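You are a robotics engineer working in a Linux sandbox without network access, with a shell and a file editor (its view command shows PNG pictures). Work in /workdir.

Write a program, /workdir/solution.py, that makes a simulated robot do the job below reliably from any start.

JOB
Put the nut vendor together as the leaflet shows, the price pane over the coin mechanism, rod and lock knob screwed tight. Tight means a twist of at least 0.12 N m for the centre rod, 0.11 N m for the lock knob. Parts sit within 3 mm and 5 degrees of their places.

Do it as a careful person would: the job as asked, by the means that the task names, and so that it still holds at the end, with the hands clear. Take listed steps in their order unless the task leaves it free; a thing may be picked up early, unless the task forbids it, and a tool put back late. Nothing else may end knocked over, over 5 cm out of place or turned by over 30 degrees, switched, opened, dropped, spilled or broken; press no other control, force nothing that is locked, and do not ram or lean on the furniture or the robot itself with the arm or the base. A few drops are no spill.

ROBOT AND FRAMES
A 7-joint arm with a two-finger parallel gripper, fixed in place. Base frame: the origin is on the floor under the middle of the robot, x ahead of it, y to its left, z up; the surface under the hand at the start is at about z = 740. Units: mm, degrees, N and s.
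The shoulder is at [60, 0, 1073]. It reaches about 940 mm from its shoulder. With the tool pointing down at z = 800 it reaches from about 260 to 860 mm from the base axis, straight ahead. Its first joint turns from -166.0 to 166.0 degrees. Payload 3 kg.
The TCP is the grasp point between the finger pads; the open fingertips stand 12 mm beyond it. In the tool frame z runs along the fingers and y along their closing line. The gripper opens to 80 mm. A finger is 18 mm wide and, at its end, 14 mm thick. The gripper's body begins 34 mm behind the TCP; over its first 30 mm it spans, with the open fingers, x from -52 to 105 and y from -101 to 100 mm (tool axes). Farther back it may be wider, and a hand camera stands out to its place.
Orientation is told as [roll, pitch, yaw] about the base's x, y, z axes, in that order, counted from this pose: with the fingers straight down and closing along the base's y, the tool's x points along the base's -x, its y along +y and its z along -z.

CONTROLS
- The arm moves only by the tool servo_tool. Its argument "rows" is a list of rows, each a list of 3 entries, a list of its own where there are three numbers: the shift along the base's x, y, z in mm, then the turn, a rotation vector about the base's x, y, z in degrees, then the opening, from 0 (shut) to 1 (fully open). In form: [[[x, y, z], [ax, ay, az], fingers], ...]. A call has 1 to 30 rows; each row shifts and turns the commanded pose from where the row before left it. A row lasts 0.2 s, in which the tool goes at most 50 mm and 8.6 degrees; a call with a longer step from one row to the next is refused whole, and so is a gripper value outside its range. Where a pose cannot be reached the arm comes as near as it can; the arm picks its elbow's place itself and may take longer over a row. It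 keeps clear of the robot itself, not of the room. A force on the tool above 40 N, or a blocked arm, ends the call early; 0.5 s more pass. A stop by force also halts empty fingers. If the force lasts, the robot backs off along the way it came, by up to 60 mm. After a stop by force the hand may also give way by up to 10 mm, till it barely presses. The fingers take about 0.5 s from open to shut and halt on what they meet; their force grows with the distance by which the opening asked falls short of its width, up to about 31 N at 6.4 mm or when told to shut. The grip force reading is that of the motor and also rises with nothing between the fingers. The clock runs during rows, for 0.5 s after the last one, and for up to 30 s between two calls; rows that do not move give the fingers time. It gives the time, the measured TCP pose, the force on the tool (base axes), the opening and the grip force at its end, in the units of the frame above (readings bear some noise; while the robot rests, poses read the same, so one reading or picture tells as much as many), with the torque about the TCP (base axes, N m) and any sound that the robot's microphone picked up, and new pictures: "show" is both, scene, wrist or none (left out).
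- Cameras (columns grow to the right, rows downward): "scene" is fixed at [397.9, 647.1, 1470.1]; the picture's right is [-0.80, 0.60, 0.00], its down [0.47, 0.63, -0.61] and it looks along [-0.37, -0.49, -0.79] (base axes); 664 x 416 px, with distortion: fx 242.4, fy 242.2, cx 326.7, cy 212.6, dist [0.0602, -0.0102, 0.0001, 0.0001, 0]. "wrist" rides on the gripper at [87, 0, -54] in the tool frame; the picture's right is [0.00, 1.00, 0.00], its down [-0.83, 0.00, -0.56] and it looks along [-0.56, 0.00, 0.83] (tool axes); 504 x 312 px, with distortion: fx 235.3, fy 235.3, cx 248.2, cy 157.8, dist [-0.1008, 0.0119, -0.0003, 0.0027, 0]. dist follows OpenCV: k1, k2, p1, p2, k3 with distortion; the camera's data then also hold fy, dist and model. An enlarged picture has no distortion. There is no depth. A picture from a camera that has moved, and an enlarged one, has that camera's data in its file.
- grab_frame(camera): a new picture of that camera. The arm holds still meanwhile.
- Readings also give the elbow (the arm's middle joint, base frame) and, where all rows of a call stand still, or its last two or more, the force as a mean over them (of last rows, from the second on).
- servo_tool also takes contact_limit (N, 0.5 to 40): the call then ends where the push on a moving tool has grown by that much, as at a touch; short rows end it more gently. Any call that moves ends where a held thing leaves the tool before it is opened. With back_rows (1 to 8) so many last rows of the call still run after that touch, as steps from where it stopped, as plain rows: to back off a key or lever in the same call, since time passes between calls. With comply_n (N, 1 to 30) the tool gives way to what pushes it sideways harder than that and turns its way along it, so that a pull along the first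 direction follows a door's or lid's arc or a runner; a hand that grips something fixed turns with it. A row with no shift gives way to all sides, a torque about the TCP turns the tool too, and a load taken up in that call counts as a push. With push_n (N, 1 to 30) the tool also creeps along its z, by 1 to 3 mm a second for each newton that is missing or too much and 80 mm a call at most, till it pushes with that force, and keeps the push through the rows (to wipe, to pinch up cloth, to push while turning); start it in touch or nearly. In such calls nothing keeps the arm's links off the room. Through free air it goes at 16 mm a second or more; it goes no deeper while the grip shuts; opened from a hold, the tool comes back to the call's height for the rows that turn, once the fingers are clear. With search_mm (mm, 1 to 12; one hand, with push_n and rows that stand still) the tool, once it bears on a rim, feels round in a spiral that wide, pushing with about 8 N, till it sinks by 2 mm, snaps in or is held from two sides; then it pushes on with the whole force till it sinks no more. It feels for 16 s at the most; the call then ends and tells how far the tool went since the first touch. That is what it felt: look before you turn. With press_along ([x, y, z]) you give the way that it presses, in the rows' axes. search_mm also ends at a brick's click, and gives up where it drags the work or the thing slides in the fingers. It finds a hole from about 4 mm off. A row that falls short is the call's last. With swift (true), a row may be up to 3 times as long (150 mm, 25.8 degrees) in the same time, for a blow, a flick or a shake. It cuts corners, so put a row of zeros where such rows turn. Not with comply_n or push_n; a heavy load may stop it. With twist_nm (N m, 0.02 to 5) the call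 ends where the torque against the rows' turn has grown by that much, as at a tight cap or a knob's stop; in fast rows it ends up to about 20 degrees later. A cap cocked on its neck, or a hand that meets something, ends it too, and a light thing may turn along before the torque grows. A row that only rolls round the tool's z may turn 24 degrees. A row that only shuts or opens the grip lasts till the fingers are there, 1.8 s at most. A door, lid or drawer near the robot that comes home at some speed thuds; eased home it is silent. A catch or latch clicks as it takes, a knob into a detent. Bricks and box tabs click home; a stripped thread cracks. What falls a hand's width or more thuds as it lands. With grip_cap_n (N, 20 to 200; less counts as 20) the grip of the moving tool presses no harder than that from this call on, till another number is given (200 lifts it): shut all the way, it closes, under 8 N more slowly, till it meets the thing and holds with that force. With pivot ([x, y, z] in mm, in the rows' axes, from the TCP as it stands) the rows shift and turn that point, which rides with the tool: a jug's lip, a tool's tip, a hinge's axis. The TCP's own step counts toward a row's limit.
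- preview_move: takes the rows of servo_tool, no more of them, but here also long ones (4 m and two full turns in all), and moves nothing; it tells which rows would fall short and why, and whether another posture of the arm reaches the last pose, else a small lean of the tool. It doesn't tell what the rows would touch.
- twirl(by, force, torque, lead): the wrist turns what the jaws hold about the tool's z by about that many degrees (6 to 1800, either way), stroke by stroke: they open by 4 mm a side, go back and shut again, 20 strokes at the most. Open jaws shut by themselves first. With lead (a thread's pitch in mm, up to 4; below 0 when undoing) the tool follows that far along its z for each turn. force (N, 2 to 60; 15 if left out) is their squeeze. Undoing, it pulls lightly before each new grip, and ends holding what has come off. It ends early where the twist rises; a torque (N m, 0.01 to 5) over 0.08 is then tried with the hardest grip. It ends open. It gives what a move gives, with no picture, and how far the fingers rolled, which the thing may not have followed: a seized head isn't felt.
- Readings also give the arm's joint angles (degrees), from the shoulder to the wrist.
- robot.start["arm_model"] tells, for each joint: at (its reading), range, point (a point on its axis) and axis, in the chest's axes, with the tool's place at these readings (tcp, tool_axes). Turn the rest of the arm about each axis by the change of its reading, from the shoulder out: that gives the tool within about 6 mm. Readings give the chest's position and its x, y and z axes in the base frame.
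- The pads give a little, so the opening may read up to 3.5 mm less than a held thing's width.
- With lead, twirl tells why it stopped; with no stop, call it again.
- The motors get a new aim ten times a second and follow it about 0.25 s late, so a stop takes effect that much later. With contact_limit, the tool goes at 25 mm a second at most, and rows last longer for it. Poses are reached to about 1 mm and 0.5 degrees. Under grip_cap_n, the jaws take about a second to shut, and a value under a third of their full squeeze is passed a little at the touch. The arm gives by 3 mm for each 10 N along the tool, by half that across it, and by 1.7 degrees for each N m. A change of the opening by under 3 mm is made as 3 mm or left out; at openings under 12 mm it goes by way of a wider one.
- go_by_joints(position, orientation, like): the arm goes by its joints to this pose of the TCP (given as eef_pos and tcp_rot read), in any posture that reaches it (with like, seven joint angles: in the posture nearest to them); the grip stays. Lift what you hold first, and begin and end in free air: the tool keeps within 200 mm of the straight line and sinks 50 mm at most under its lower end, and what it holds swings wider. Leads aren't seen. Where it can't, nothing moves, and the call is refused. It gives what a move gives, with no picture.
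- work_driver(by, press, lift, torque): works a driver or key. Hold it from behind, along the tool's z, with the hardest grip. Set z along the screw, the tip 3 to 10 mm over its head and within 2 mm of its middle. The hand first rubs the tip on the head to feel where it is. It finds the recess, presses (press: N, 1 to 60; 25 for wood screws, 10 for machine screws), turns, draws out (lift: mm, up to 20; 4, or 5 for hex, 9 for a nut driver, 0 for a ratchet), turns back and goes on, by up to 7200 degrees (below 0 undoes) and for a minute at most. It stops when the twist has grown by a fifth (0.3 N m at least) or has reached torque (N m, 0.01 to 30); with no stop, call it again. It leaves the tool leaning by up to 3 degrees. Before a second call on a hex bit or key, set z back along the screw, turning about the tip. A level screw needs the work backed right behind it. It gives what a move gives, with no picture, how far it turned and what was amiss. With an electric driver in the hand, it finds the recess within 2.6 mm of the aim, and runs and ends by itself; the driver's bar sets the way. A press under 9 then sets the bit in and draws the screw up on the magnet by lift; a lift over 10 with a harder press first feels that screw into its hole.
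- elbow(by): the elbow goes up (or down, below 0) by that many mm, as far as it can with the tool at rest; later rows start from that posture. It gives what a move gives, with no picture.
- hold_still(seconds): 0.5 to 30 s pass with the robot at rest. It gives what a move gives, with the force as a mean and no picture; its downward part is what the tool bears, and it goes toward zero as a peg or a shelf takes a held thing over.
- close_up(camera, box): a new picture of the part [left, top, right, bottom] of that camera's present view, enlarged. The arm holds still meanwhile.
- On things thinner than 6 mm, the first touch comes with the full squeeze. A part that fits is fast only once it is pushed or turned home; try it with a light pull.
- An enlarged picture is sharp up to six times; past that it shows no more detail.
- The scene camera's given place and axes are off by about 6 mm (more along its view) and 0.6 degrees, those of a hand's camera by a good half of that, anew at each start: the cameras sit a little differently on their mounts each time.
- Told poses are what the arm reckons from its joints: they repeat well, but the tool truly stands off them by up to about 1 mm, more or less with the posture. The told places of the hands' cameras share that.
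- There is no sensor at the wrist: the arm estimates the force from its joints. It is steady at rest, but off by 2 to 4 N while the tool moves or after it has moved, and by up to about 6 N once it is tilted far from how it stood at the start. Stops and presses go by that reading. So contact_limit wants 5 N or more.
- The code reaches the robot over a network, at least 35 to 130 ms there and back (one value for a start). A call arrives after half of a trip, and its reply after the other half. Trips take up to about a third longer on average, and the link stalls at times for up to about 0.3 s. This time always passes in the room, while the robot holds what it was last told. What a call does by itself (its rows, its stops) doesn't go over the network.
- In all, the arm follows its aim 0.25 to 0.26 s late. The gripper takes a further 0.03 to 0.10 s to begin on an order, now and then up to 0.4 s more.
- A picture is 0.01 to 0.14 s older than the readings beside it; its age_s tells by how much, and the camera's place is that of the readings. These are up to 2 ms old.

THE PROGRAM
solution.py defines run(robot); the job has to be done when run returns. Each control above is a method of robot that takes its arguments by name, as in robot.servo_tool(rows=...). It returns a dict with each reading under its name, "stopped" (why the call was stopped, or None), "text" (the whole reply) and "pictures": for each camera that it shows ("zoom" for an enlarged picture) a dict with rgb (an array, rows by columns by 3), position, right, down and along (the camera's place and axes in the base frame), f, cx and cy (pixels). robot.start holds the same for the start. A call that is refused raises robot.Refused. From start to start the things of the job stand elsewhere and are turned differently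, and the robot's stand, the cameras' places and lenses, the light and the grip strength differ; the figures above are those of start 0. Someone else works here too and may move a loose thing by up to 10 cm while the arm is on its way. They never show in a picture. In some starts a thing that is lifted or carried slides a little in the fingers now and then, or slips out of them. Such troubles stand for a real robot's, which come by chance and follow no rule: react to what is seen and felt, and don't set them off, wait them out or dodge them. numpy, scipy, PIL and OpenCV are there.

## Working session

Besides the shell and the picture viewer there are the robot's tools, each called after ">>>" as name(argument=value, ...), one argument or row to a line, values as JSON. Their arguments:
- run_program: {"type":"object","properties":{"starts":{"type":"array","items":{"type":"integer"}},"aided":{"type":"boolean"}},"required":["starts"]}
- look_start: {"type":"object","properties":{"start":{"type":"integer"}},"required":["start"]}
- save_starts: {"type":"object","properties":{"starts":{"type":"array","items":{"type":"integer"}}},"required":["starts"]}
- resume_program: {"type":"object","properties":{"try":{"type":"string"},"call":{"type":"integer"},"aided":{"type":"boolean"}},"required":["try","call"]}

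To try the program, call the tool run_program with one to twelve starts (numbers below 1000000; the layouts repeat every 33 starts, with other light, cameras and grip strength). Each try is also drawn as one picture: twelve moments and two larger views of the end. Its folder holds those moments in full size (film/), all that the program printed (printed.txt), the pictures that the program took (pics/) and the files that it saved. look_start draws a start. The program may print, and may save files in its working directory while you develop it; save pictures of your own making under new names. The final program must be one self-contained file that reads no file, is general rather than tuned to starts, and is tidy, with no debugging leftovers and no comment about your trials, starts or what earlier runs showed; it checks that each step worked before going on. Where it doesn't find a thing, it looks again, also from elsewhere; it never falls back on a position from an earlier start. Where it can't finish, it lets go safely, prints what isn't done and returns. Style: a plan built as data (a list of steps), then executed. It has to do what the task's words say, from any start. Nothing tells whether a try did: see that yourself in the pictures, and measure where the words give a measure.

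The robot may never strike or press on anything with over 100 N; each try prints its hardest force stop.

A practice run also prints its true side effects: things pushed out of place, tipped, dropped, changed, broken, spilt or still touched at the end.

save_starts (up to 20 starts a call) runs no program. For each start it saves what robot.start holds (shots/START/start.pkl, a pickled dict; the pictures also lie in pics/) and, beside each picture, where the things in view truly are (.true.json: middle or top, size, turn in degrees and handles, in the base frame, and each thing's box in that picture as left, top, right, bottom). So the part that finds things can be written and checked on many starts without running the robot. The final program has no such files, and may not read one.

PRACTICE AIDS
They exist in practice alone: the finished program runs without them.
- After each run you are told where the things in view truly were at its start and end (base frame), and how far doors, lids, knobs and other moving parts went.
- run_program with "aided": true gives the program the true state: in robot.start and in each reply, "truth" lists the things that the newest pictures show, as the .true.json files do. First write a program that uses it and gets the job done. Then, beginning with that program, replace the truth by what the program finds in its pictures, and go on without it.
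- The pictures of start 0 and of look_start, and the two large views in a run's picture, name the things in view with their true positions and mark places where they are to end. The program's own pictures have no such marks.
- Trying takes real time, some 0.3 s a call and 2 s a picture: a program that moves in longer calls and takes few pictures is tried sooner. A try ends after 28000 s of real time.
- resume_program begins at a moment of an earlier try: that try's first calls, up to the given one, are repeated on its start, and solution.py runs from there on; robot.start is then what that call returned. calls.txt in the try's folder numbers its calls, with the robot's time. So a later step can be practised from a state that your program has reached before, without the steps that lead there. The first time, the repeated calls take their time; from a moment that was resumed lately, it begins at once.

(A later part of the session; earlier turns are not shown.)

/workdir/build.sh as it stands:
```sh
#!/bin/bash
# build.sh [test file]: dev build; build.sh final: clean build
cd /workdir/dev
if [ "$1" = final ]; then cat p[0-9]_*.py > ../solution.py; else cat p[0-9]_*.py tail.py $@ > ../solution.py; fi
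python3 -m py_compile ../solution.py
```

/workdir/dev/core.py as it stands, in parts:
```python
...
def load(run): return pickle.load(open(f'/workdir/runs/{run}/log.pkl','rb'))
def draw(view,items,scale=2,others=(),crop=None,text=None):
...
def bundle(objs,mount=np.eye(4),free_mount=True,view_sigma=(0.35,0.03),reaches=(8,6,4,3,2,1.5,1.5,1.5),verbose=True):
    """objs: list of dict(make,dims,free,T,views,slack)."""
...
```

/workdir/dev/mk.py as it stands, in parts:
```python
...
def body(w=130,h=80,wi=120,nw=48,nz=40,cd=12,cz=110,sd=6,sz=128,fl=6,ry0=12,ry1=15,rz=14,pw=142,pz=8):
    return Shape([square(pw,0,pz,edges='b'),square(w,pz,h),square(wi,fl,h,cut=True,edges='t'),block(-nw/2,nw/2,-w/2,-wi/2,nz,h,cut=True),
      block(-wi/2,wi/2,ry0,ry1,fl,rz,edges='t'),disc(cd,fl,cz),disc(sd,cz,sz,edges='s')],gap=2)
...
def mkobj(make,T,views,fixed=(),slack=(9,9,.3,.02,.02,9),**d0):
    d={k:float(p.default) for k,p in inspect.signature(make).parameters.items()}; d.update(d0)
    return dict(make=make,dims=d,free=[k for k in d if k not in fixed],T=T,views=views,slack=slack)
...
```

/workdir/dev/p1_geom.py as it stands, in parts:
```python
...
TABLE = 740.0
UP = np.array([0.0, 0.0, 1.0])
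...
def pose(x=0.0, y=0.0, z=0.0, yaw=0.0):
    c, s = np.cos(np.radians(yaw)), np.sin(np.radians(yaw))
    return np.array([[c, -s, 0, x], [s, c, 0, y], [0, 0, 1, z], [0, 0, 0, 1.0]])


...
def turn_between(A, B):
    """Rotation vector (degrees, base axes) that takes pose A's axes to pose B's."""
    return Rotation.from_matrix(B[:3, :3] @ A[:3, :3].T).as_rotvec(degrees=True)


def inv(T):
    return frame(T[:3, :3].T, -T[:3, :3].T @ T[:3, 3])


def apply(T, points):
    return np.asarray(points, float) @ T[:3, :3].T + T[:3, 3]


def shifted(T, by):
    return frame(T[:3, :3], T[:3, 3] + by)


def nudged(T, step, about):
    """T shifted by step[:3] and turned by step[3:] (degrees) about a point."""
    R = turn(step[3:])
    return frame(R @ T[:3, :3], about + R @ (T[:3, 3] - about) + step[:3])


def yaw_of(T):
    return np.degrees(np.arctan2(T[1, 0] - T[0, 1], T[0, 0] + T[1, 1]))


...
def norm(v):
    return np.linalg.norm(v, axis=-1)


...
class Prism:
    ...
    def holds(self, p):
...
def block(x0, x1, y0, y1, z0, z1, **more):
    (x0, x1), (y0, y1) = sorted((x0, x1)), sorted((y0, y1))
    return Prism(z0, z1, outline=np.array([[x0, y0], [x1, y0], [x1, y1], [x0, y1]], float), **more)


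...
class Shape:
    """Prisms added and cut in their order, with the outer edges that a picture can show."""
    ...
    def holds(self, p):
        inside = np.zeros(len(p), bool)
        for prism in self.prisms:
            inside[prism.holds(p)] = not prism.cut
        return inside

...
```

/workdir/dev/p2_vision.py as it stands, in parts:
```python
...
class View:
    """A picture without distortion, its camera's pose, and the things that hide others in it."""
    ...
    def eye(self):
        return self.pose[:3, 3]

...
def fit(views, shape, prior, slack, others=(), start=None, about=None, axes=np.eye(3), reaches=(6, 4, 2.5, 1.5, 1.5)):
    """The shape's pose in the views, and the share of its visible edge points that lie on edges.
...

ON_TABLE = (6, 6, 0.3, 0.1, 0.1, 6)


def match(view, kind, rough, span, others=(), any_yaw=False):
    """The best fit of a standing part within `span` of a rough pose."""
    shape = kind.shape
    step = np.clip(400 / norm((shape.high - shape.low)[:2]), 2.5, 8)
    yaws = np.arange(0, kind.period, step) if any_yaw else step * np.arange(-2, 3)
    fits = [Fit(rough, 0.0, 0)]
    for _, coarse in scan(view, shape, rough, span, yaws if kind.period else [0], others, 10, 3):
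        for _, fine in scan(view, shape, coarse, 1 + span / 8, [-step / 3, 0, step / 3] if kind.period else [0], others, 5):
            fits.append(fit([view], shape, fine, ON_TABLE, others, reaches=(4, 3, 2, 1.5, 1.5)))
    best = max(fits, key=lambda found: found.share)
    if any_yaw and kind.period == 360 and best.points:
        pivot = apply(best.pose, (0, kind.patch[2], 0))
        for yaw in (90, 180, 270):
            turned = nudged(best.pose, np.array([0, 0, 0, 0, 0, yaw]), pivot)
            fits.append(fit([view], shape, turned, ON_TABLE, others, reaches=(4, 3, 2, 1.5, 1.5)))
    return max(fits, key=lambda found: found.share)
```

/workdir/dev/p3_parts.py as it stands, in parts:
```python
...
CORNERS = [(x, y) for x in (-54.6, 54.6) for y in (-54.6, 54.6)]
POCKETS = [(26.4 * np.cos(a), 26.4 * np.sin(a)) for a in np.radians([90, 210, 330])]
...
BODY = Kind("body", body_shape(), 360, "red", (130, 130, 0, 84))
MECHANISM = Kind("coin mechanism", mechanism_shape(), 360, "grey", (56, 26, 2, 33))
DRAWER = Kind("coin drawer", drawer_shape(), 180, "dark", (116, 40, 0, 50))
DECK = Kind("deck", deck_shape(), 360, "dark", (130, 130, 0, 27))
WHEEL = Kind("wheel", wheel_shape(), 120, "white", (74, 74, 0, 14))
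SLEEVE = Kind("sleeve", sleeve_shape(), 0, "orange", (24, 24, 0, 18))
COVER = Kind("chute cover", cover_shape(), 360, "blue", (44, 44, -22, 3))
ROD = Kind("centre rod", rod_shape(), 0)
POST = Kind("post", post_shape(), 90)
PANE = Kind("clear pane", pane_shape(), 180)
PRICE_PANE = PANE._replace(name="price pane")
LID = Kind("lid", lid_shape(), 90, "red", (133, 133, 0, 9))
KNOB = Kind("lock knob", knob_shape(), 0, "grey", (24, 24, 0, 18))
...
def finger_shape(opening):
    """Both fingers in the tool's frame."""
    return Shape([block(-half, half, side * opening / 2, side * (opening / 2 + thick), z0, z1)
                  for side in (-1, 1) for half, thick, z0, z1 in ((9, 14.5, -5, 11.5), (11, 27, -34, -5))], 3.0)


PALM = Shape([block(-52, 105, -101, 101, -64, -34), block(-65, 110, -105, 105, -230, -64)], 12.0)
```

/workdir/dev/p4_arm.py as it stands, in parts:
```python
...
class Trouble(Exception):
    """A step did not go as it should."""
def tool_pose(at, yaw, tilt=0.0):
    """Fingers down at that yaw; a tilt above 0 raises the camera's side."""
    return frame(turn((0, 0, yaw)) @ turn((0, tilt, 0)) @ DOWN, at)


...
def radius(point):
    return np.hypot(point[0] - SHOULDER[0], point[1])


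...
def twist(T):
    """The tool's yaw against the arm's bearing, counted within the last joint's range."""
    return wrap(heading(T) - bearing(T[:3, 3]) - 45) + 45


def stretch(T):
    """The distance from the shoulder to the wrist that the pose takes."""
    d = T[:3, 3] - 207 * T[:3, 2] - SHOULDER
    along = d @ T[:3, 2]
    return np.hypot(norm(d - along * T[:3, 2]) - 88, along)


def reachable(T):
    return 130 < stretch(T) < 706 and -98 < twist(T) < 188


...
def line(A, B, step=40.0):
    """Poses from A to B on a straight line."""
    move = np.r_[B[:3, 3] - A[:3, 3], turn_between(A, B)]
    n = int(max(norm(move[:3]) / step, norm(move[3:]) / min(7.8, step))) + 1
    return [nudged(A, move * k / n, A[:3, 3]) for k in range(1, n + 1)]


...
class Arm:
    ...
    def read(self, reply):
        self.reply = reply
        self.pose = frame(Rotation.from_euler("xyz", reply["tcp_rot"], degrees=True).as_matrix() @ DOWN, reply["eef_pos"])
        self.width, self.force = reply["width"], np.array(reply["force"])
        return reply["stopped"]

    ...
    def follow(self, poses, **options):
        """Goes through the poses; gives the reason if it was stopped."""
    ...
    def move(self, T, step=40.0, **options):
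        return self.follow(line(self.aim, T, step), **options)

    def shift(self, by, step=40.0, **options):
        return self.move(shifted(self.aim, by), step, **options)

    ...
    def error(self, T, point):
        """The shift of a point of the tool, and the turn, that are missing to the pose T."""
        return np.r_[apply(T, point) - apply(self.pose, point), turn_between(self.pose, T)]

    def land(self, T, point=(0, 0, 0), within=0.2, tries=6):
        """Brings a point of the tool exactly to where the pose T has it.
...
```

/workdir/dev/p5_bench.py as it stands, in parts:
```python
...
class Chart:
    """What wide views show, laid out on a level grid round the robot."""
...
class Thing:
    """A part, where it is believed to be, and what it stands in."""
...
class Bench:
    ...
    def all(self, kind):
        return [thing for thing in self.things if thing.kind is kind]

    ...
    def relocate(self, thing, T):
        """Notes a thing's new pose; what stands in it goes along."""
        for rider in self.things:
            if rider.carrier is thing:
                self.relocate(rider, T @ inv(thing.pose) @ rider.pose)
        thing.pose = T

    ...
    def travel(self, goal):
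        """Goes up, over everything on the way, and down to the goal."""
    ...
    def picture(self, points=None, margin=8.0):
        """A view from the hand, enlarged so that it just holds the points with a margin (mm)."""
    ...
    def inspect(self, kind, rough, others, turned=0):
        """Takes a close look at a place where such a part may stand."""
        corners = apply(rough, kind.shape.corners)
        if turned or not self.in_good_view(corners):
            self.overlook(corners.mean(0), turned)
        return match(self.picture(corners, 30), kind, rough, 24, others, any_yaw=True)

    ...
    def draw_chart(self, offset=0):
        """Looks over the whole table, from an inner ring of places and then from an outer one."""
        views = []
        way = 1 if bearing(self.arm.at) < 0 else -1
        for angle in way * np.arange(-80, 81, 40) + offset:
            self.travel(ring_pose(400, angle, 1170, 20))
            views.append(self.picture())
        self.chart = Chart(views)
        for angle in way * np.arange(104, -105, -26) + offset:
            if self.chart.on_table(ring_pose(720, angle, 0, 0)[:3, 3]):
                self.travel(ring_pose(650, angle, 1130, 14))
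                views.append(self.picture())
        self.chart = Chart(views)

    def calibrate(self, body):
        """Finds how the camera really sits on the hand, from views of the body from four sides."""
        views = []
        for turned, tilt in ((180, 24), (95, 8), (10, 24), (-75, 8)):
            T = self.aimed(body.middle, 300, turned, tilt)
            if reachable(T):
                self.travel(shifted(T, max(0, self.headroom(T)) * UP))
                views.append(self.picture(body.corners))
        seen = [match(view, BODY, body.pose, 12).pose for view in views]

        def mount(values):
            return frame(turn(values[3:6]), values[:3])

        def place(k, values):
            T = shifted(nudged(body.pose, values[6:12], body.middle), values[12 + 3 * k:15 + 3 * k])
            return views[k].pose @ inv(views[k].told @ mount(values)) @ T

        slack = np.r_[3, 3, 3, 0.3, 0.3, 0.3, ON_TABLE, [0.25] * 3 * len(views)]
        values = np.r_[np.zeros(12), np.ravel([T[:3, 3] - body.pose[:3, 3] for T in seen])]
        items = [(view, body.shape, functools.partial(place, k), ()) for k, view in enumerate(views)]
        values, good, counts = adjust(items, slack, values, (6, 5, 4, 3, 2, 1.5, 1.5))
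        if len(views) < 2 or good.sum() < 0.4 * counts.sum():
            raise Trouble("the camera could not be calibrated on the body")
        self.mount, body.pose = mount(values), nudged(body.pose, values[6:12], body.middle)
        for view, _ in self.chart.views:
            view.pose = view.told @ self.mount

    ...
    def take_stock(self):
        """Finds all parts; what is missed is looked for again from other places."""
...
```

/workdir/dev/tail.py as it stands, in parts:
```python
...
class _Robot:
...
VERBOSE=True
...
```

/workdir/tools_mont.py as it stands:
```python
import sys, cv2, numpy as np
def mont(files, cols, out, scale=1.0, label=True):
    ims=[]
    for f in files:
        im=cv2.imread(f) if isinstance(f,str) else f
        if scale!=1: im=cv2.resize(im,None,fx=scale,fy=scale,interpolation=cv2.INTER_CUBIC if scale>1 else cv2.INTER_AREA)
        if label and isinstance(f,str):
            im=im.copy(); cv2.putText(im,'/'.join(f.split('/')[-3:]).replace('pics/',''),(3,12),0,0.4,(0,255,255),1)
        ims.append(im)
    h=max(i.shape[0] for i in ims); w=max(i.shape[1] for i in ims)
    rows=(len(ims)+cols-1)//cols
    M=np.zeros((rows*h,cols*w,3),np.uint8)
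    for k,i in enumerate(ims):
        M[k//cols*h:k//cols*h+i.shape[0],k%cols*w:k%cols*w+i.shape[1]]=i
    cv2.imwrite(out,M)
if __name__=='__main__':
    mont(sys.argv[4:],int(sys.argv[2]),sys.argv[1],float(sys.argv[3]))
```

View /workdir/tmp/m.png

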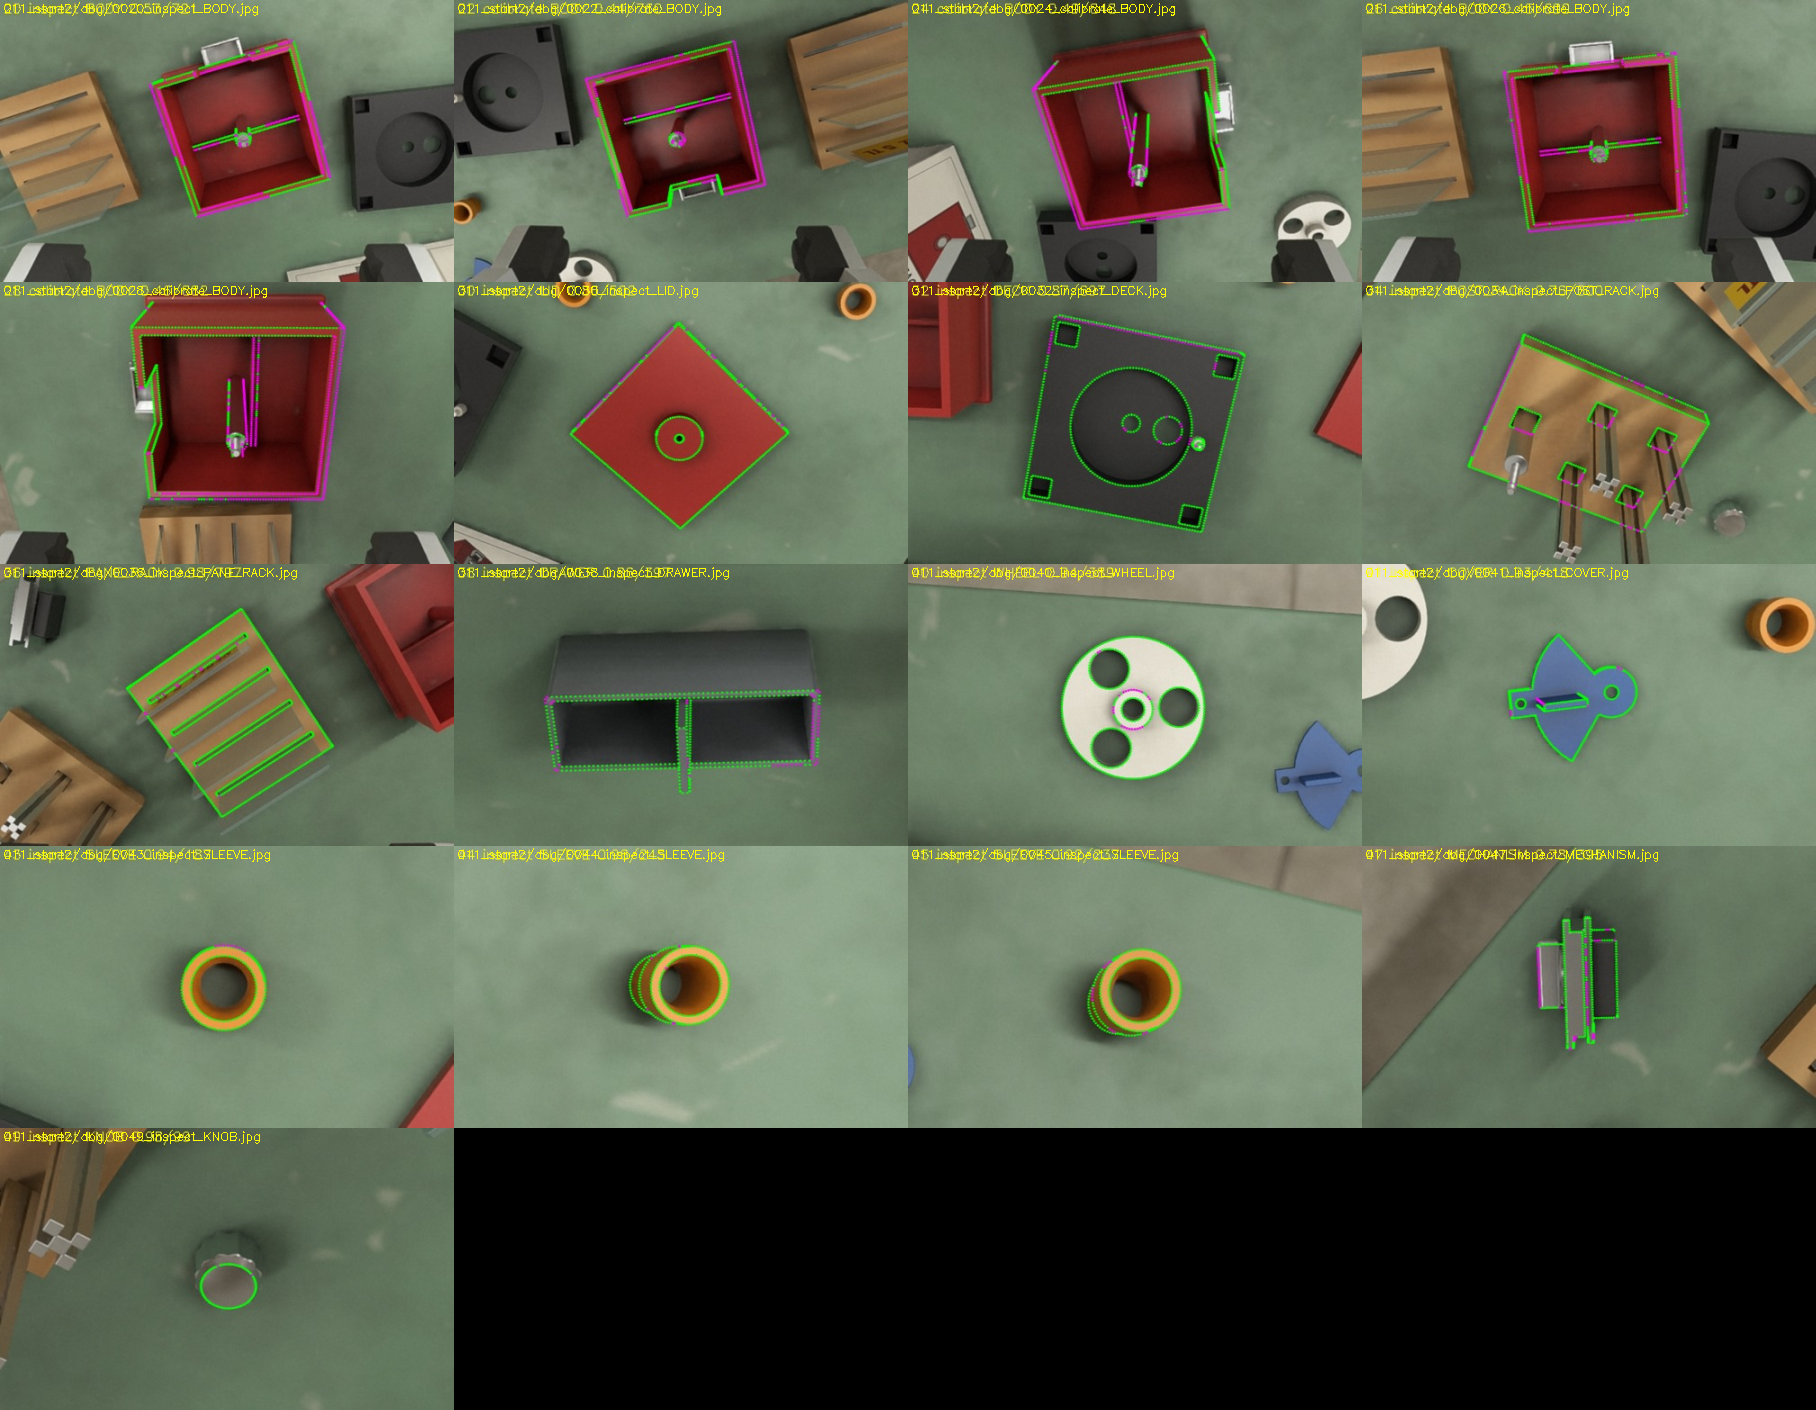

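```bash
cd /workdir; python3 - <<'E'
p='/workdir/dev/p2_vision.py'; s=open(p).read()
s=s.replace("def match(view, kind, rough, span, others=(), any_yaw=False):","def match(view, kind, rough, span, others=(), any_yaw=False, slack=ON_TABLE):")
s=s.replace("fine, ON_TABLE, others","fine, slack, others").replace("turned, ON_TABLE, others","turned, slack, others")
s=s.replace("ON_TABLE = (6, 6, 0.3, 0.1, 0.1, 6)","ON_TABLE = (6, 6, 0.3, 0.1, 0.1, 6)\nUNCALIBRATED = (6, 6, 6, 0.4, 0.4, 6)")
open(p,'w').write(s)
p='/workdir/dev/p5_bench.py'; s=open(p).read()
s=s.replace("return match(self.picture(corners, 30), kind, rough, 24, others, any_yaw=True)","""slack = ON_TABLE if self.all(BODY) else UNCALIBRATED
        return match(self.picture(corners, 30), kind, rough, 24, others, any_yaw=True, slack=slack)""")
s=s.replace("""        views = []
        for turned, tilt in ((180, 24)""","""        views = []
        body.pose = pose(*body.pose[:2, 3], TABLE, yaw_of(body.pose))
        for turned, tilt in ((180, 24)""")
s=s.replace("match(view, BODY, body.pose, 12).pose","match(view, BODY, body.pose, 14, slack=UNCALIBRATED).pose")
open(p,'w').write(s)
E
cat > dev/p6_grasp.py <<'E'


# ---------------------------------------------------------------- choosing a grasp

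ANY = tuple(range(0, 360, 15))

# at: the TCP on the part; yaws: the tool's yaws there; spare: how much wider than the part the fingers open
Grip = namedtuple("Grip", "at yaws width spare")

GRIPS = {
    MECHANISM.name: [Grip((0, -1.95, 49), (0, 180), 8.5, 14)],
    DRAWER.name: [Grip((0, 0, 68), (90, 270), 4, 16)],
    DECK.name: [Grip((x, y, 24.5), yaws, 23.9, 11) for x, y, yaws in ((53, 0, (90, 270)), (-53, 0, (90, 270)), (0, 53, (0, 180)))],
    WHEEL.name: [Grip((0, 0, 27), ANY, 22.2, 14)],
    SLEEVE.name: [Grip((0, 0, 26.5), ANY, 27, 14)],
    COVER.name: [Grip((0, -28, 17), (90, 270), 3.4, 16)],
    ROD.name: [Grip((0, 0, 80), ANY, 16, 12)],
    POST.name: [Grip((0, 0, 107), (0, 90, 180, 270), 13.8, 12)],
    PANE.name: [Grip((0, 0, 91), (0, 180), 3, 13)],
    PRICE_PANE.name: [Grip((0, 0, 91), (0, 180), 3, 13)],
    LID.name: [Grip((0, 0, 23), ANY, 39.3, 14)],
    KNOB.name: [Grip((0, 0, 15), ANY, 27, 14)],
}

# tool: the tool's pose on the part; turn: the part's yaw on its seat; early: how far above it the part is let go
Grasp = namedtuple("Grasp", "cost grip tool turn early")


def release_opening(grip):
    return max(grip.width + 6, 12.5)


def clearance(T, opening, items, pads=True):
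    """The least distance from the hand at T to the shapes and the table; below 0 if they meet."""
    fingers = finger_shape(round(opening))
    boxes = [*PALM.prisms, *[p for p in fingers.prisms if pads or p.z1 < 0]]
    low, high = np.array([(p.low, p.high) for p in boxes]).transpose(1, 0, 2)
    tips = apply(T, np.vstack([p.corners for p in boxes]))
    least = tips[:, 2].min() - TABLE
    for shape, place in items:
        if norm(apply(place, shape.middle) - T[:3, 3]) > 190 + norm(shape.high - shape.middle):
            continue
        q = apply(inv(T) @ place, shape.points)[:, None]
        beyond = np.maximum(low - q, q - high)
        least = min(least, (norm(np.maximum(beyond, 0)) + np.minimum(beyond.max(-1), 0)).min())
        for drop in (0, 1, 2, 4, 8):
            if drop < least + 1 and shape.holds(apply(inv(place), tips - drop * UP)).any():
                least = drop - 1
    return least


def strain(T, rise):
    """How awkward the arm is at T and `rise` above it; infinite if it cannot get there."""
    if not (reachable(T) and reachable(shifted(T, rise * UP))):
        return np.inf
    return max(0, stretch(T) - 670) / 8 + max(0, abs(twist(T) - 45) - 110) / 12 + abs(twist(T)) / 150


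def crowding(gap):
    return np.inf if gap < 0.4 else 6 / (gap + 1) if gap < 12 else 0.0


def choose_grasp(part, seat, lift, entry, others, tilts):
    """The easiest grasp with which the part can be both taken and brought to its seat, or None."""
    period = part.kind.period or 15
    options = []
    for grip in GRIPS[part.kind.name]:
        for yaw, tilt in itertools.product(grip.yaws, tilts):
            tool = tool_pose(grip.at, yaw, tilt)
            taking = strain(part.pose @ tool, lift) + abs(tilt) / 5 + max(0, -tilt) / 10
            for turned in np.arange(0, 360, period) if taking < np.inf else ():
                cost = taking + strain(seat @ pose(yaw=turned) @ tool, entry + 15)
                options.append((cost, grip, yaw, tilt, turned))

    @functools.lru_cache(maxsize=None)
    def at_pick(grip, yaw, tilt):
        T = part.pose @ tool_pose(grip.at, yaw, tilt)
        own = clearance(T, grip.width + grip.spare, [(part.shape, part.pose)], pads=False)
        return crowding(min(own, clearance(T, grip.width + grip.spare, others)))

    @functools.lru_cache(maxsize=None)
    def at_seat(grip, yaw, tilt, turned):
        T = seat @ pose(yaw=turned) @ tool_pose(grip.at, yaw, tilt)
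        return min((crowding(clearance(shifted(T, early * UP), release_opening(grip), others)) + 1.5 * early, early)
                   for early in (0, 1, 2, 4, 7, 10) if early < 0.3 * entry)

    best = None
    for cost, grip, yaw, tilt, turned in sorted(options):
        if cost >= (best.cost if best else np.inf):
            break
        if at_pick(grip, yaw, tilt) < np.inf:
            same = (grip, (yaw + turned) % 360, tilt, 0) if grip.yaws is ANY else (grip, yaw, tilt, turned)
            placing, early = at_seat(*same)
            cost += at_pick(grip, yaw, tilt) + placing
            if cost < (best.cost if best else np.inf):
                best = Grasp(cost, grip, tool_pose(grip.at, yaw, tilt), turned, early)
    return best
E
cat > dev/p7_job.py <<'E'


# ---------------------------------------------------------------- the job

# onto: the part that takes it; seat: its pose on that part; entry: how far above the seat they first meet
Step = namedtuple("Step", "kind onto seat entry torque", defaults=(None,))

PLAN = [
    Step(MECHANISM, BODY, pose(0, -62.5, 39), 45),
    Step(DRAWER, BODY, pose(0, 38.7, 6), 78),
    Step(DECK, BODY, pose(0, 0, 77.3), 51),
    Step(WHEEL, DECK, pose(0, 0, 10.9), 40),
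    *[Step(SLEEVE, WHEEL, pose(x, y, 1.7), 12) for x, y in POCKETS],
    Step(COVER, DECK, pose(0, 0, 35), 16),
    Step(ROD, BODY, pose(0, 0, 114.7), 13.3, torque=0.12),
    *[Step(POST, DECK, pose(x, y, 10.9), 16) for x, y in CORNERS],
    Step(PRICE_PANE, DECK, pose(0, -54.6, 26.8), 94),
    *[Step(PANE, DECK, pose(yaw=yaw) @ pose(0, -54.6, 26.8), 94) for yaw in (90, 180, 270)],
    Step(LID, DECK, pose(0, 0, 120), 28),
    Step(KNOB, LID, pose(0, 0, 21.3), 7, torque=0.11),
]

TILTS = (0, 8, -8, 16, -16, 22, -22, 28, -28, 34)


class Fitter(Bench):
    """Takes the parts one by one and sets them on their seats."""

    def __init__(self, robot):
        super().__init__(robot)
        self.seated = []

    def recheck(self, thing, span=5):
        """Looks at a thing where it should be and notes its exact pose; False if it is not there."""
        view = self.picture(thing.corners, span + 3)
        found = match(view, thing.kind, thing.pose, span, self.others(thing))
        if found.share < thing.kind.enough or found.points < 30:
            return False
        self.relocate(thing, found.pose)
        return True

    def lift_of(self, part):
        return 30.0

    def take(self, part, step):
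        """Grasps the part and lifts it."""
        arm = self.arm
        seat = self.all(step.onto)[0].pose @ step.seat
        grasp = choose_grasp(part, seat, 45, step.entry, self.others(part), TILTS)
        if grasp is None:
            raise Trouble("no grasp")
        print("  grasp", round(grasp.cost, 1), grasp.grip.at, "tilt", round(np.degrees(np.arccos(-grasp.tool[2, 2]))), "twist", round(twist(part.pose @ grasp.tool)),
              round(twist(seat @ pose(yaw=grasp.turn) @ grasp.tool)), "early", grasp.early)
        arm.opening = grasp.grip.width + grasp.grip.spare
        self.travel(shifted(part.pose @ grasp.tool, 45 * UP))
        if not self.recheck(part):
            raise Trouble("not there")
        T = pose(*part.pose[:3, 3], yaw_of(part.pose)) @ grasp.tool
        aim = nudged(T, arm.error(arm.aim, (0, 0, 0)), T[:3, 3])
        if arm.follow([*line(arm.aim, shifted(aim, 25 * UP)), *line(shifted(aim, 25 * UP), aim, 5)], contact_limit=8):
            raise Trouble("met something")
        missed = arm.error(T, (0, 0, 0))[:3] @ T[:3, :3]
        arm.fingers(0)
        print("  width", arm.width, arm.reply["finger_force"], "missed", missed.round(1), arm.force)
        if abs(arm.width + 1 - grasp.grip.width) > 2.5:
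            raise Trouble("wrong width")
        self.held, self.in_hand = part, shifted(inv(grasp.tool), missed * (1, 0, 1))
        part.carrier = None
        self.look_in_hand((0.6, 0.4, 0.3, 0.5, 0.3, 1.5), grasp)
        if arm.shift(30 * UP, 5, contact_limit=20):
            raise Trouble("stuck")
        print("  lifted", arm.force, arm.width)
        return grasp

    def look_in_hand(self, slack, grasp):
        part, arm = self.held, self.arm
        others = self.others(part)
        view = self.picture(part.corners, 5)
        found = fit([view], part.shape, part.pose, slack, others, about=grasp.tool[:3, 3], axes=arm.pose[:3, :3])
        self.in_hand = inv(arm.pose) @ found.pose
        return found

    def set_down(self, step, grasp):
        """Brings the held part over its seat, lowers it in and lets go."""
        arm, part, base = self.arm, self.held, self.all(step.onto)[0]

        def goal(height):
            return shifted(base.pose @ step.seat @ pose(yaw=grasp.turn), height * UP) @ inv(self.in_hand)

        self.travel(goal(step.entry + 22))
        self.look_in_hand((1, 0.3, 1, 2, 2, 1), grasp)
        found = fit([self.picture(base.corners, 5)], base.shape, base.pose, (3, 3, 0.3, 0.1, 0.1, 3), self.others(base))
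        self.relocate(base, found.pose)
        tip = self.in_hand[:3, 3]
        arm.move(nudged(goal(step.entry + 3), arm.error(arm.aim, (0, 0, 0)), arm.at), 8)
        arm.land(goal(step.entry + 3), tip)
        print("  landed", arm.error(goal(step.entry + 3), tip).round(2), arm.force)
        stopped = arm.shift(-(step.entry + 3 - grasp.early + (0 if grasp.early else 2)) * UP, 2.5, contact_limit=7)
        left = -arm.error(goal(0), tip)[2]
        print("  lowered", bool(stopped), (-arm.error(goal(0), tip)).round(2), arm.force)
        if step.torque:
            reply = self.robot.twirl(by=1800, force=25, torque=step.torque * 1.4, lead=1.0)
            print(reply["text"][:600])
            arm.read(reply)
            arm.aim, arm.opening = arm.pose, arm.width
            print("  screwed", (-arm.error(goal(0), tip)).round(2), arm.force)
        elif left > grasp.early + 2:
            raise Trouble("jammed")
        arm.fingers(release_opening(grasp.grip))
        self.held, part.carrier = None, base
        part.pose = base.pose @ step.seat @ pose(yaw=grasp.turn)
        self.seated.append(part)
        arm.shift(40 * UP, 10, contact_limit=10)
        fit([self.picture(part.corners, 8)], part.shape, part.pose, (2, 2, 2, 1, 1, 3), self.others(part))

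    def do(self, step):
        part = min((thing for thing in self.all(step.kind) if thing not in self.seated), key=lambda thing: radius(thing.middle))
        self.set_down(step, self.take(part, step))
E
cat > dev/t_job.py <<'E'
def _save(b,k):
    ix={id(t):i for i,t in enumerate(b.things)}; names={id(v):n for n,v in globals().items() if isinstance(v,Kind)}
    d=dict(things=[(names[id(t.kind)],t.pose,ix.get(id(t.carrier))) for t in b.things],seated=[ix[id(t)] for t in b.seated],mount=b.mount,camera=b.camera,lens=b.lens,
           aim=b.arm.aim,opening=b.arm.opening,table=b.chart.table,n=b.robot.n,k=k)
    _pickle.dump(d,open(f'state{k}.pkl','wb'))
def _restore(robot):
    "resume: /workdir/resume.txt holds the path of a state file"
    d=_pickle.load(open(open('/workdir/resume.txt').read().strip(),'rb'))
    r=_Robot(robot); r.n=d['n']; rep=robot.hold_still(seconds=0.5); r.n+=1
    r.start=dict(rep,pictures=dict(wrist=d['lens'])); b=Fitter(r)
    b.things=[Thing(globals()[n],T) for n,T,_ in d['things']]
    for t,(_,_,c) in zip(b.things,d['things']): t.carrier=None if c is None else b.things[c]
    b.seated=[b.things[i] for i in d['seated']]; b.mount=d['mount']; b.camera=d['camera']; b.arm.aim=d['aim']; b.arm.opening=d['opening']
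    b.chart=Chart([],d['table']); return b,d['k']
def run(robot):
    global VERBOSE
    if 'arm_model' in robot.start and robot.start.get('clock',0)<0.5:
        b=Fitter(_Robot(robot)); VERBOSE=False; b.take_stock(); VERBOSE=True; k0=0
        print('mount',b.mount[:3,3].round(2),turn_between(np.eye(4),b.mount).round(2))
    else: b,k0=_restore(robot)
    try:
        for k in range(k0,min(len(PLAN),int(open('/workdir/last.txt').read()))):
            _save(b,k); print(f'STEP {k} {PLAN[k].kind.name} after call {b.robot.n} clock {b.robot.clock:.0f} real {_time.time()-_T0:.0f}')
            b.do(PLAN[k])
        _save(b,k+1); print('END after call',b.robot.n)
    except Trouble as e: print('TROUBLE',e)
E
echo 19 > last.txt; ./build.sh t_job.py
```

```text
(no output)
```

>>> run_program(
  starts=[3],
  aided=true,
)

```text
start 3: the program ran to its end; ended at 110 s after 53 calls; force stops 0; side effects: vd coin is still touched; picture: runs/012_start3/film.png
truly, at the start (base frame, mm): coin drawer middle [550.0, 66.0, 775.0], turned 151.0 degrees; coin mechanism middle [444.0, 221.0, 762.0], turned 15.0 degrees; hopper deck middle [408.0, 525.0, 761.0], turned -39.0 degrees; portion wheel middle [343.0, 383.0, 752.0], turned -45.0 degrees; portion sleeve middle [118.0, 498.0, 750.0], turned 170.0 degrees; portion sleeve middle [383.0, 316.0, 750.0], turned 134.0 degrees; portion sleeve middle [72.0, 561.0, 750.0], turned 107.0 degrees; chute cover middle [231.0, 417.0, 750.0], turned 114.0 degrees; corner post middle [872.0, 157.0, 800.0], turned -74.0 degrees; corner post middle [887.0, 103.0, 800.0], turned -74.0 degrees; corner post middle [920.0, 171.0, 800.0], turned -74.0 degrees; corner post middle [935.0, 118.0, 800.0], turned -74.0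 degrees; clear pane middle [766.0, 311.0, 791.0], turned -34.0 degrees; clear pane middle [746.0, 281.0, 791.0], turned -34.0 degrees; clear pane middle [726.0, 251.0, 791.0], turned -34.0 degrees; price pane middle [706.0, 221.0, 791.0], turned -34.0 degrees
truly, at the end (base frame, mm): coin drawer middle [550.0, 66.0, 775.0], turned 151.0 degrees; coin mechanism middle [445.0, 219.0, 762.0], turned 15.0 degrees; hopper deck middle [408.0, 525.0, 761.0], turned -39.0 degrees; portion wheel middle [343.0, 383.0, 752.0], turned -45.0 degrees; portion sleeve middle [118.0, 498.0, 750.0], turned 170.0 degrees; portion sleeve middle [383.0, 316.0, 750.0], turned 134.0 degrees; portion sleeve middle [72.0, 561.0, 750.0], turned 107.0 degrees; chute cover middle [231.0, 417.0, 750.0], turned 114.0 degrees; corner post middle [872.0, 157.0, 800.0], turned -74.0 degrees; corner post middle [887.0, 103.0, 800.0], turned -74.0 degrees; corner post middle [920.0, 171.0, 800.0], turned -74.0 degrees; corner post middle [935.0, 118.0, 800.0], turned -74.0 degrees; clear pane middle [766.0, 311.0, 791.0], turned -34.0 degrees; clear pane middle [746.0, 281.0, 791.0], turned -34.0 degrees; clear pane middle [726.0, 251.0, 791.0], turned -34.0 degrees; price pane middle [706.0, 221.0, 791.0], turned -34.0 degrees
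mount [-2.08 -2.1   3.17] [ 0.16 -0.13 -0.03]
STEP 0 coin mechanism after call 49 clock 102 real 88
  grasp 6.1 (0, -1.95, 49) tilt 8 twist -15 -79 early 0
    51 recheck MECHANISM 0.75/533 at [446.5 222.5 739.3] 14.9 d [ 1.98  0.49 -0.61] [-0.   0.   0.1]
  width 11.7 34.0 missed [-0.6  0.4 -0.6] [-0.3 -1.6 -0.2]
TROUBLE wrong width
```

```bash
cd /workdir; ls runs/012_start3/dbg | tail -4; cat > tmp/a.py <<'E'
import sys,glob; sys.path.insert(0,'/workdir')
from tools_mont import *
f=sorted(glob.glob('runs/012_start3/dbg/*MECH*'))+['runs/012_start3/pics/051_zoom.png']
mont(f,3,'tmp/m.png',1.25,False)
E
python3 tmp/a.py; ls runs/012_start3/film
```

```text
0045_inspect_SLEEVE.jpg
0047_inspect_MECHANISM.jpg
0049_inspect_KNOB.jpg
0051_recheck_MECHANISM.jpg
00_0s.png
01_6s.png
02_21s.png
03_26s.png
04_34s.png
05_51s.png
06_62s.png
07_77s.png
08_86s.png
09_93s.png
10_106s.png
11_110s.png
```

View /workdir/tmp/m.png

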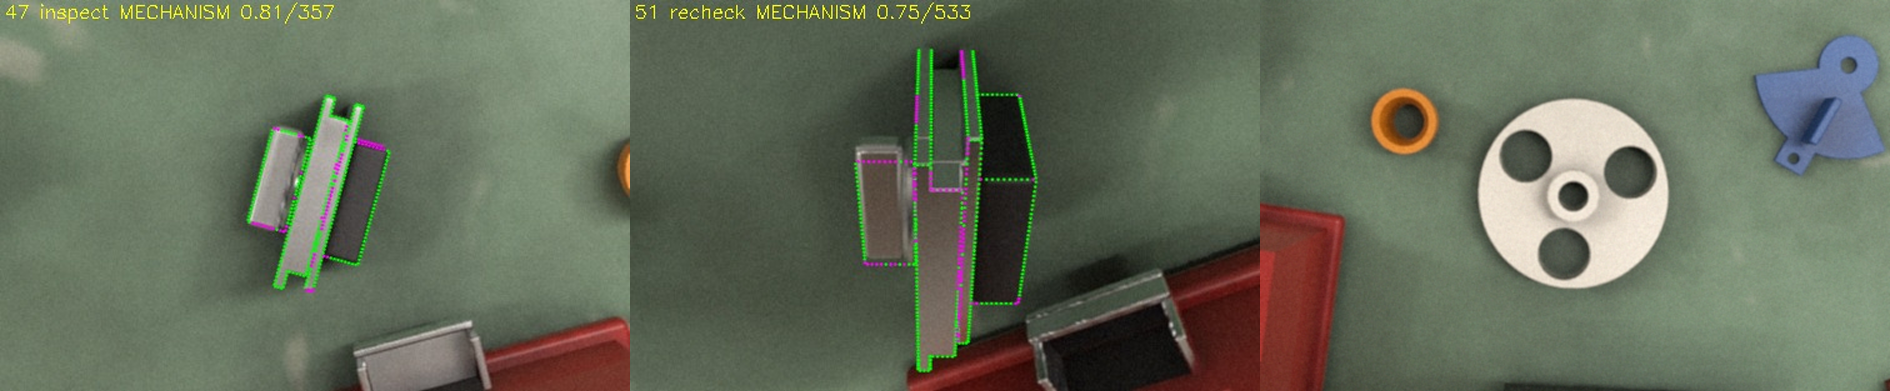

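```bash
cd /workdir; cat >> dev/core.py <<'E'
def stream(path):
    out=[]
    with open(path,'rb') as f:
        while True:
            try: out.append(pickle.load(f))
            except EOFError: return out
def views_of(run,mount=None):
    "call number -> View"
    L=stream(f'/workdir/runs/{run}/log.pkl'); out={}
    for l in L:
        v=View(l['pic'],L[-1]['mount'] if mount is None else mount,[(finger_shape(round(l['w'])),l['T'])]); v.n=l['n']; v.T=l['T']; v.by=l['by']; v.run=run; out[l['n']]=v
    return out
def fits_of(run): return stream(f'/workdir/runs/{run}/fits.pkl')
def shape_of(name): return globals()[name[1:]] if name[0]=='=' else globals()[name].shape
def others_of(f): return [(shape_of(n),T) for n,T in f['others']]
np.set_printoptions(precision=2,suppress=True,linewidth=200)
E
cat > tmp/a.py <<'E'
import sys,time; sys.path.insert(0,'/workdir/dev')
from core import *
ims=[]
for r in ('008_start5','006_start7'):
    L=load(r); print([l['name'] for l in L])
    ims+=[np.ascontiguousarray(l['pic']['rgb'][:,:,::-1]) for l in L if 'mech' in l['name']]
mont(ims,4,'tmp/m.png')
E
python3 tmp/a.py
```

```text
['deck', 'deck', 'deck', 'panes', 'panes', 'panes', 'pane', 'pane', 'pane', 'posts', 'posts', 'posts', 'post', 'post', 'post', 'rod', 'rod', 'rod', 'mech', 'mech', 'mech', 'mech', 'mech', 'mech', 'mech']
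['base', 'base', 'base', 'base', 'base', 'deck', 'deck', 'deck', 'deck', 'deck', 'lid', 'lid', 'lid', 'lid', 'lid', 'wheel', 'wheel', 'wheel', 'wheel', 'wheel', 'sleeve', 'sleeve', 'sleeve', 'sleeve', 'sleeve', 'cover', 'cover', 'cover', 'cover', 'cover', 'drawer', 'drawer', 'drawer', 'drawer', 'drawer', 'knob', 'knob', 'knob', 'knob', 'knob', 'mech', 'mech', 'mech', 'mech', 'mech', 'posts', 'posts', 'posts', 'posts', 'panes', 'panes', 'panes', 'panes', 'panes']
```

View /workdir/tmp/m.png

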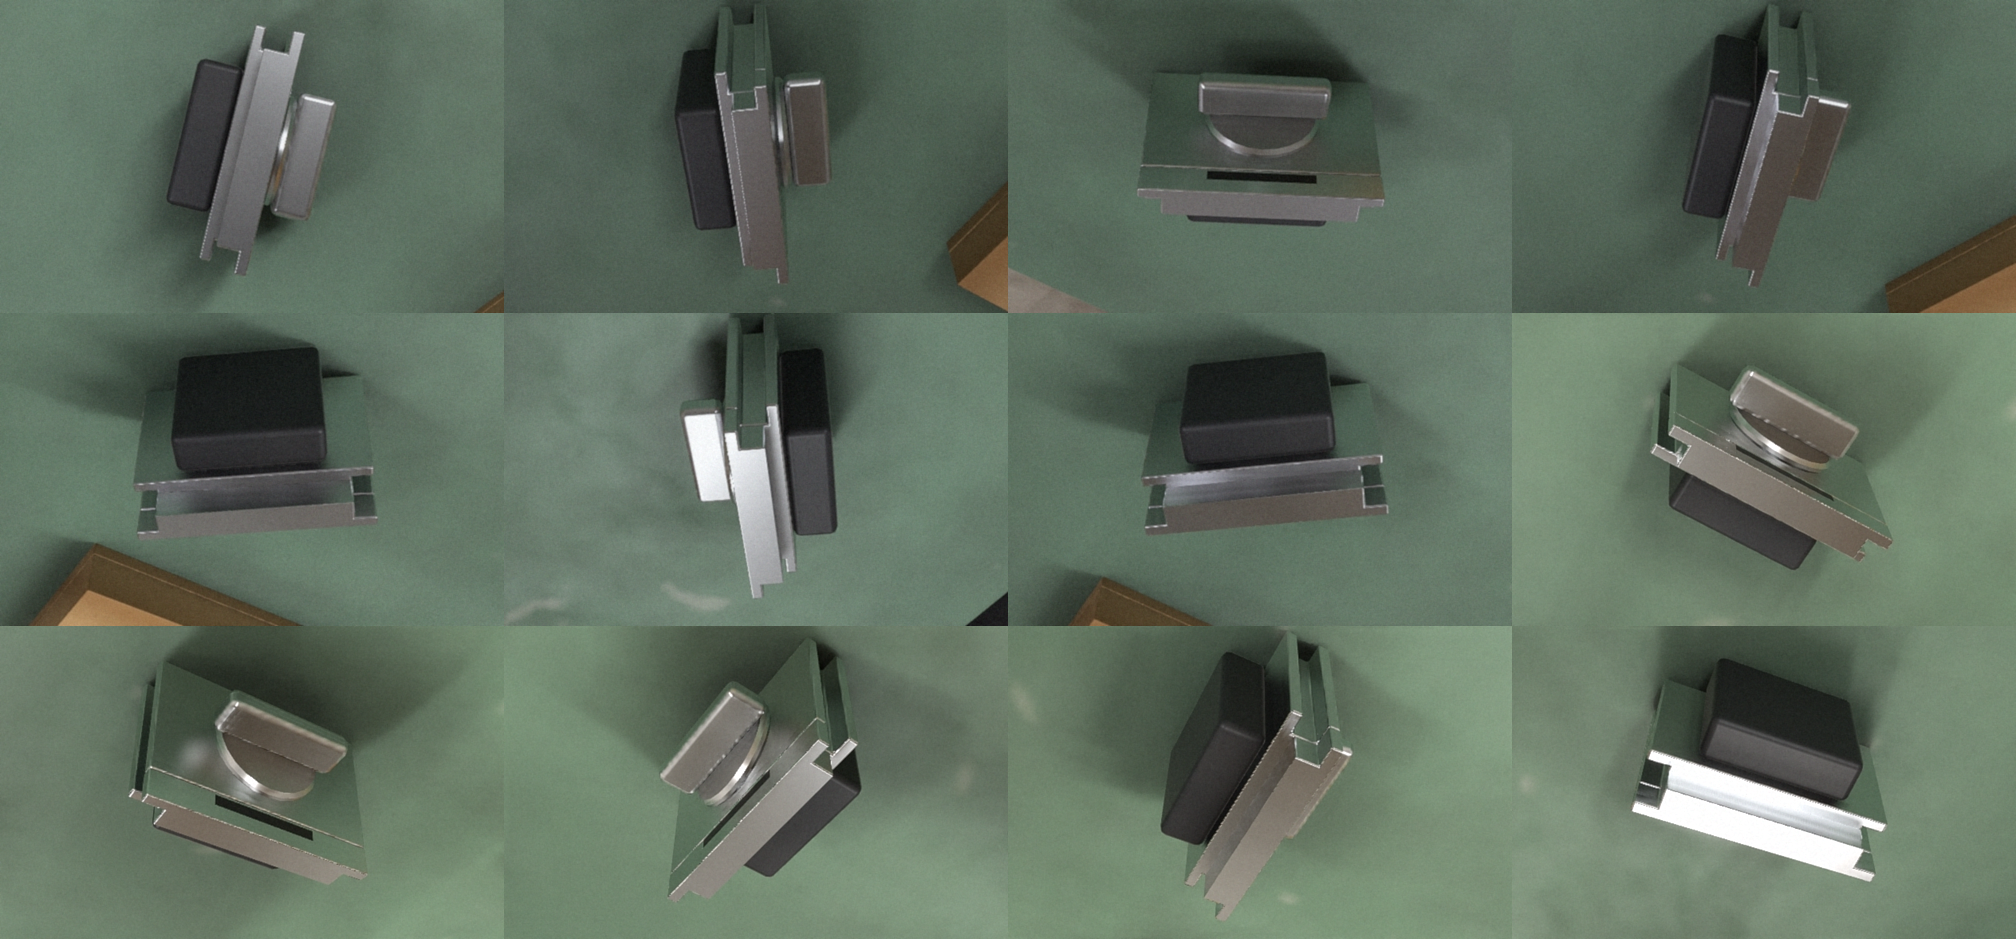

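```bash
cd /workdir; cat > tmp/a.py <<'E'
import sys,time,json; sys.path.insert(0,'/workdir/dev')
from mk import *
def mech2(w=60,h=44,f0=-6.2,f1=-3.4,cw=49,c1=2.3,r0=3.4,r1=5.9,rw=59.6,rh=36,bw=37,b1=17.5,bz0=2,bz1=33,dw=33,d0=-19.5,d1=-10,dz0=13,dz1=20):
    return Shape([block(-w/2,w/2,f0,f1,0,h,edges='ts'),block(-cw/2,cw/2,f1,c1,0,h,edges='ts'),block(-rw/2,rw/2,r0,r1,0,rh,edges='ts'),block(-bw/2,bw/2,r1,b1,bz0,bz1),
      block(-dw/2,dw/2,d0,d1,dz0,dz1,edges='t')],gap=1.2)
ims=[]
for r,s in (('008_start5',5),('006_start7',7)):
    L=[l for l in load(r) if l['name']=='mech']; t=[t for t in json.load(open(f'shots/{s}/pics/000_scene.true.json'))['things'] if 'mech' in t['name']][0]
    M=stream('runs/011_start7/log.pkl')[-1]['mount'] if s==7 else pickle.load(open('tmp/m5.pkl','rb'))
    if not isinstance(M,np.ndarray): M=M[0]
    print(M[:3,3])
    vs=[View(l['pic'],M) for l in L]; T=pose(*t['centre'][:2],740,t['yaw'])@pose(0,1)
    T=fit(vs,MECHANISM.shape,T,ON_TABLE,reaches=(9,6,4,3,2,1.5)).pose
    o=mkobj(mech2,T,vs,fixed=('f1',)); bundle([o],M,free_mount=False,view_sigma=(.5,.03))
    ims+=[draw(v,[(mech2(**o['dims']),o['T'])],1) for v in vs]
mont(ims,4,'tmp/m.png')
E
python3 tmp/a.py
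```

```text
[-0.2   2.22 -3.9 ]
share 0.77 rms 0.39 mount [-0.2   2.22 -3.9 ] [-0.16 -0.02  0.17] [0. 0. 0. 0. 0. 0.]
mech2 [ 346.85 -290.33  739.72] 126.25 lean 0.11 w=59.67(0.10) h=43.99(0.39) f0=-6.20(0.03) cw=48.92(0.09) c1=2.32(0.03) r0=3.38(0.03) r1=5.91(0.03) rw=59.77(0.10) rh=35.68(0.40) bw=37.10(0.07) b1=17.50(0.04) bz0=0.79(0.43) bz1=33.09(0.40) dw=32.08(0.09) d0=-19.78(0.04) d1=-9.30(0.05) dz0=13.00(2.00) dz1=19.47(0.41)
[-0.41  1.83  5.07]
share 0.77 rms 0.4 mount [-0.41  1.83  5.07] [0.13 0.35 0.12] [0. 0. 0. 0. 0. 0.]
mech2 [ 421.77 -696.02  740.04] -179.85 lean 0.15 w=59.61(0.11) h=44.09(0.41) f0=-6.19(0.03) cw=48.26(0.11) c1=2.38(0.04) r0=3.13(0.04) r1=5.90(0.04) rw=59.47(0.12) rh=35.80(0.42) bw=36.63(0.10) b1=17.34(0.05) bz0=-0.52(0.47) bz1=32.94(0.42) dw=33.33(0.11) d0=-19.48(0.05) d1=-9.53(0.06) dz0=13.00(2.00) dz1=19.68(0.44)
```

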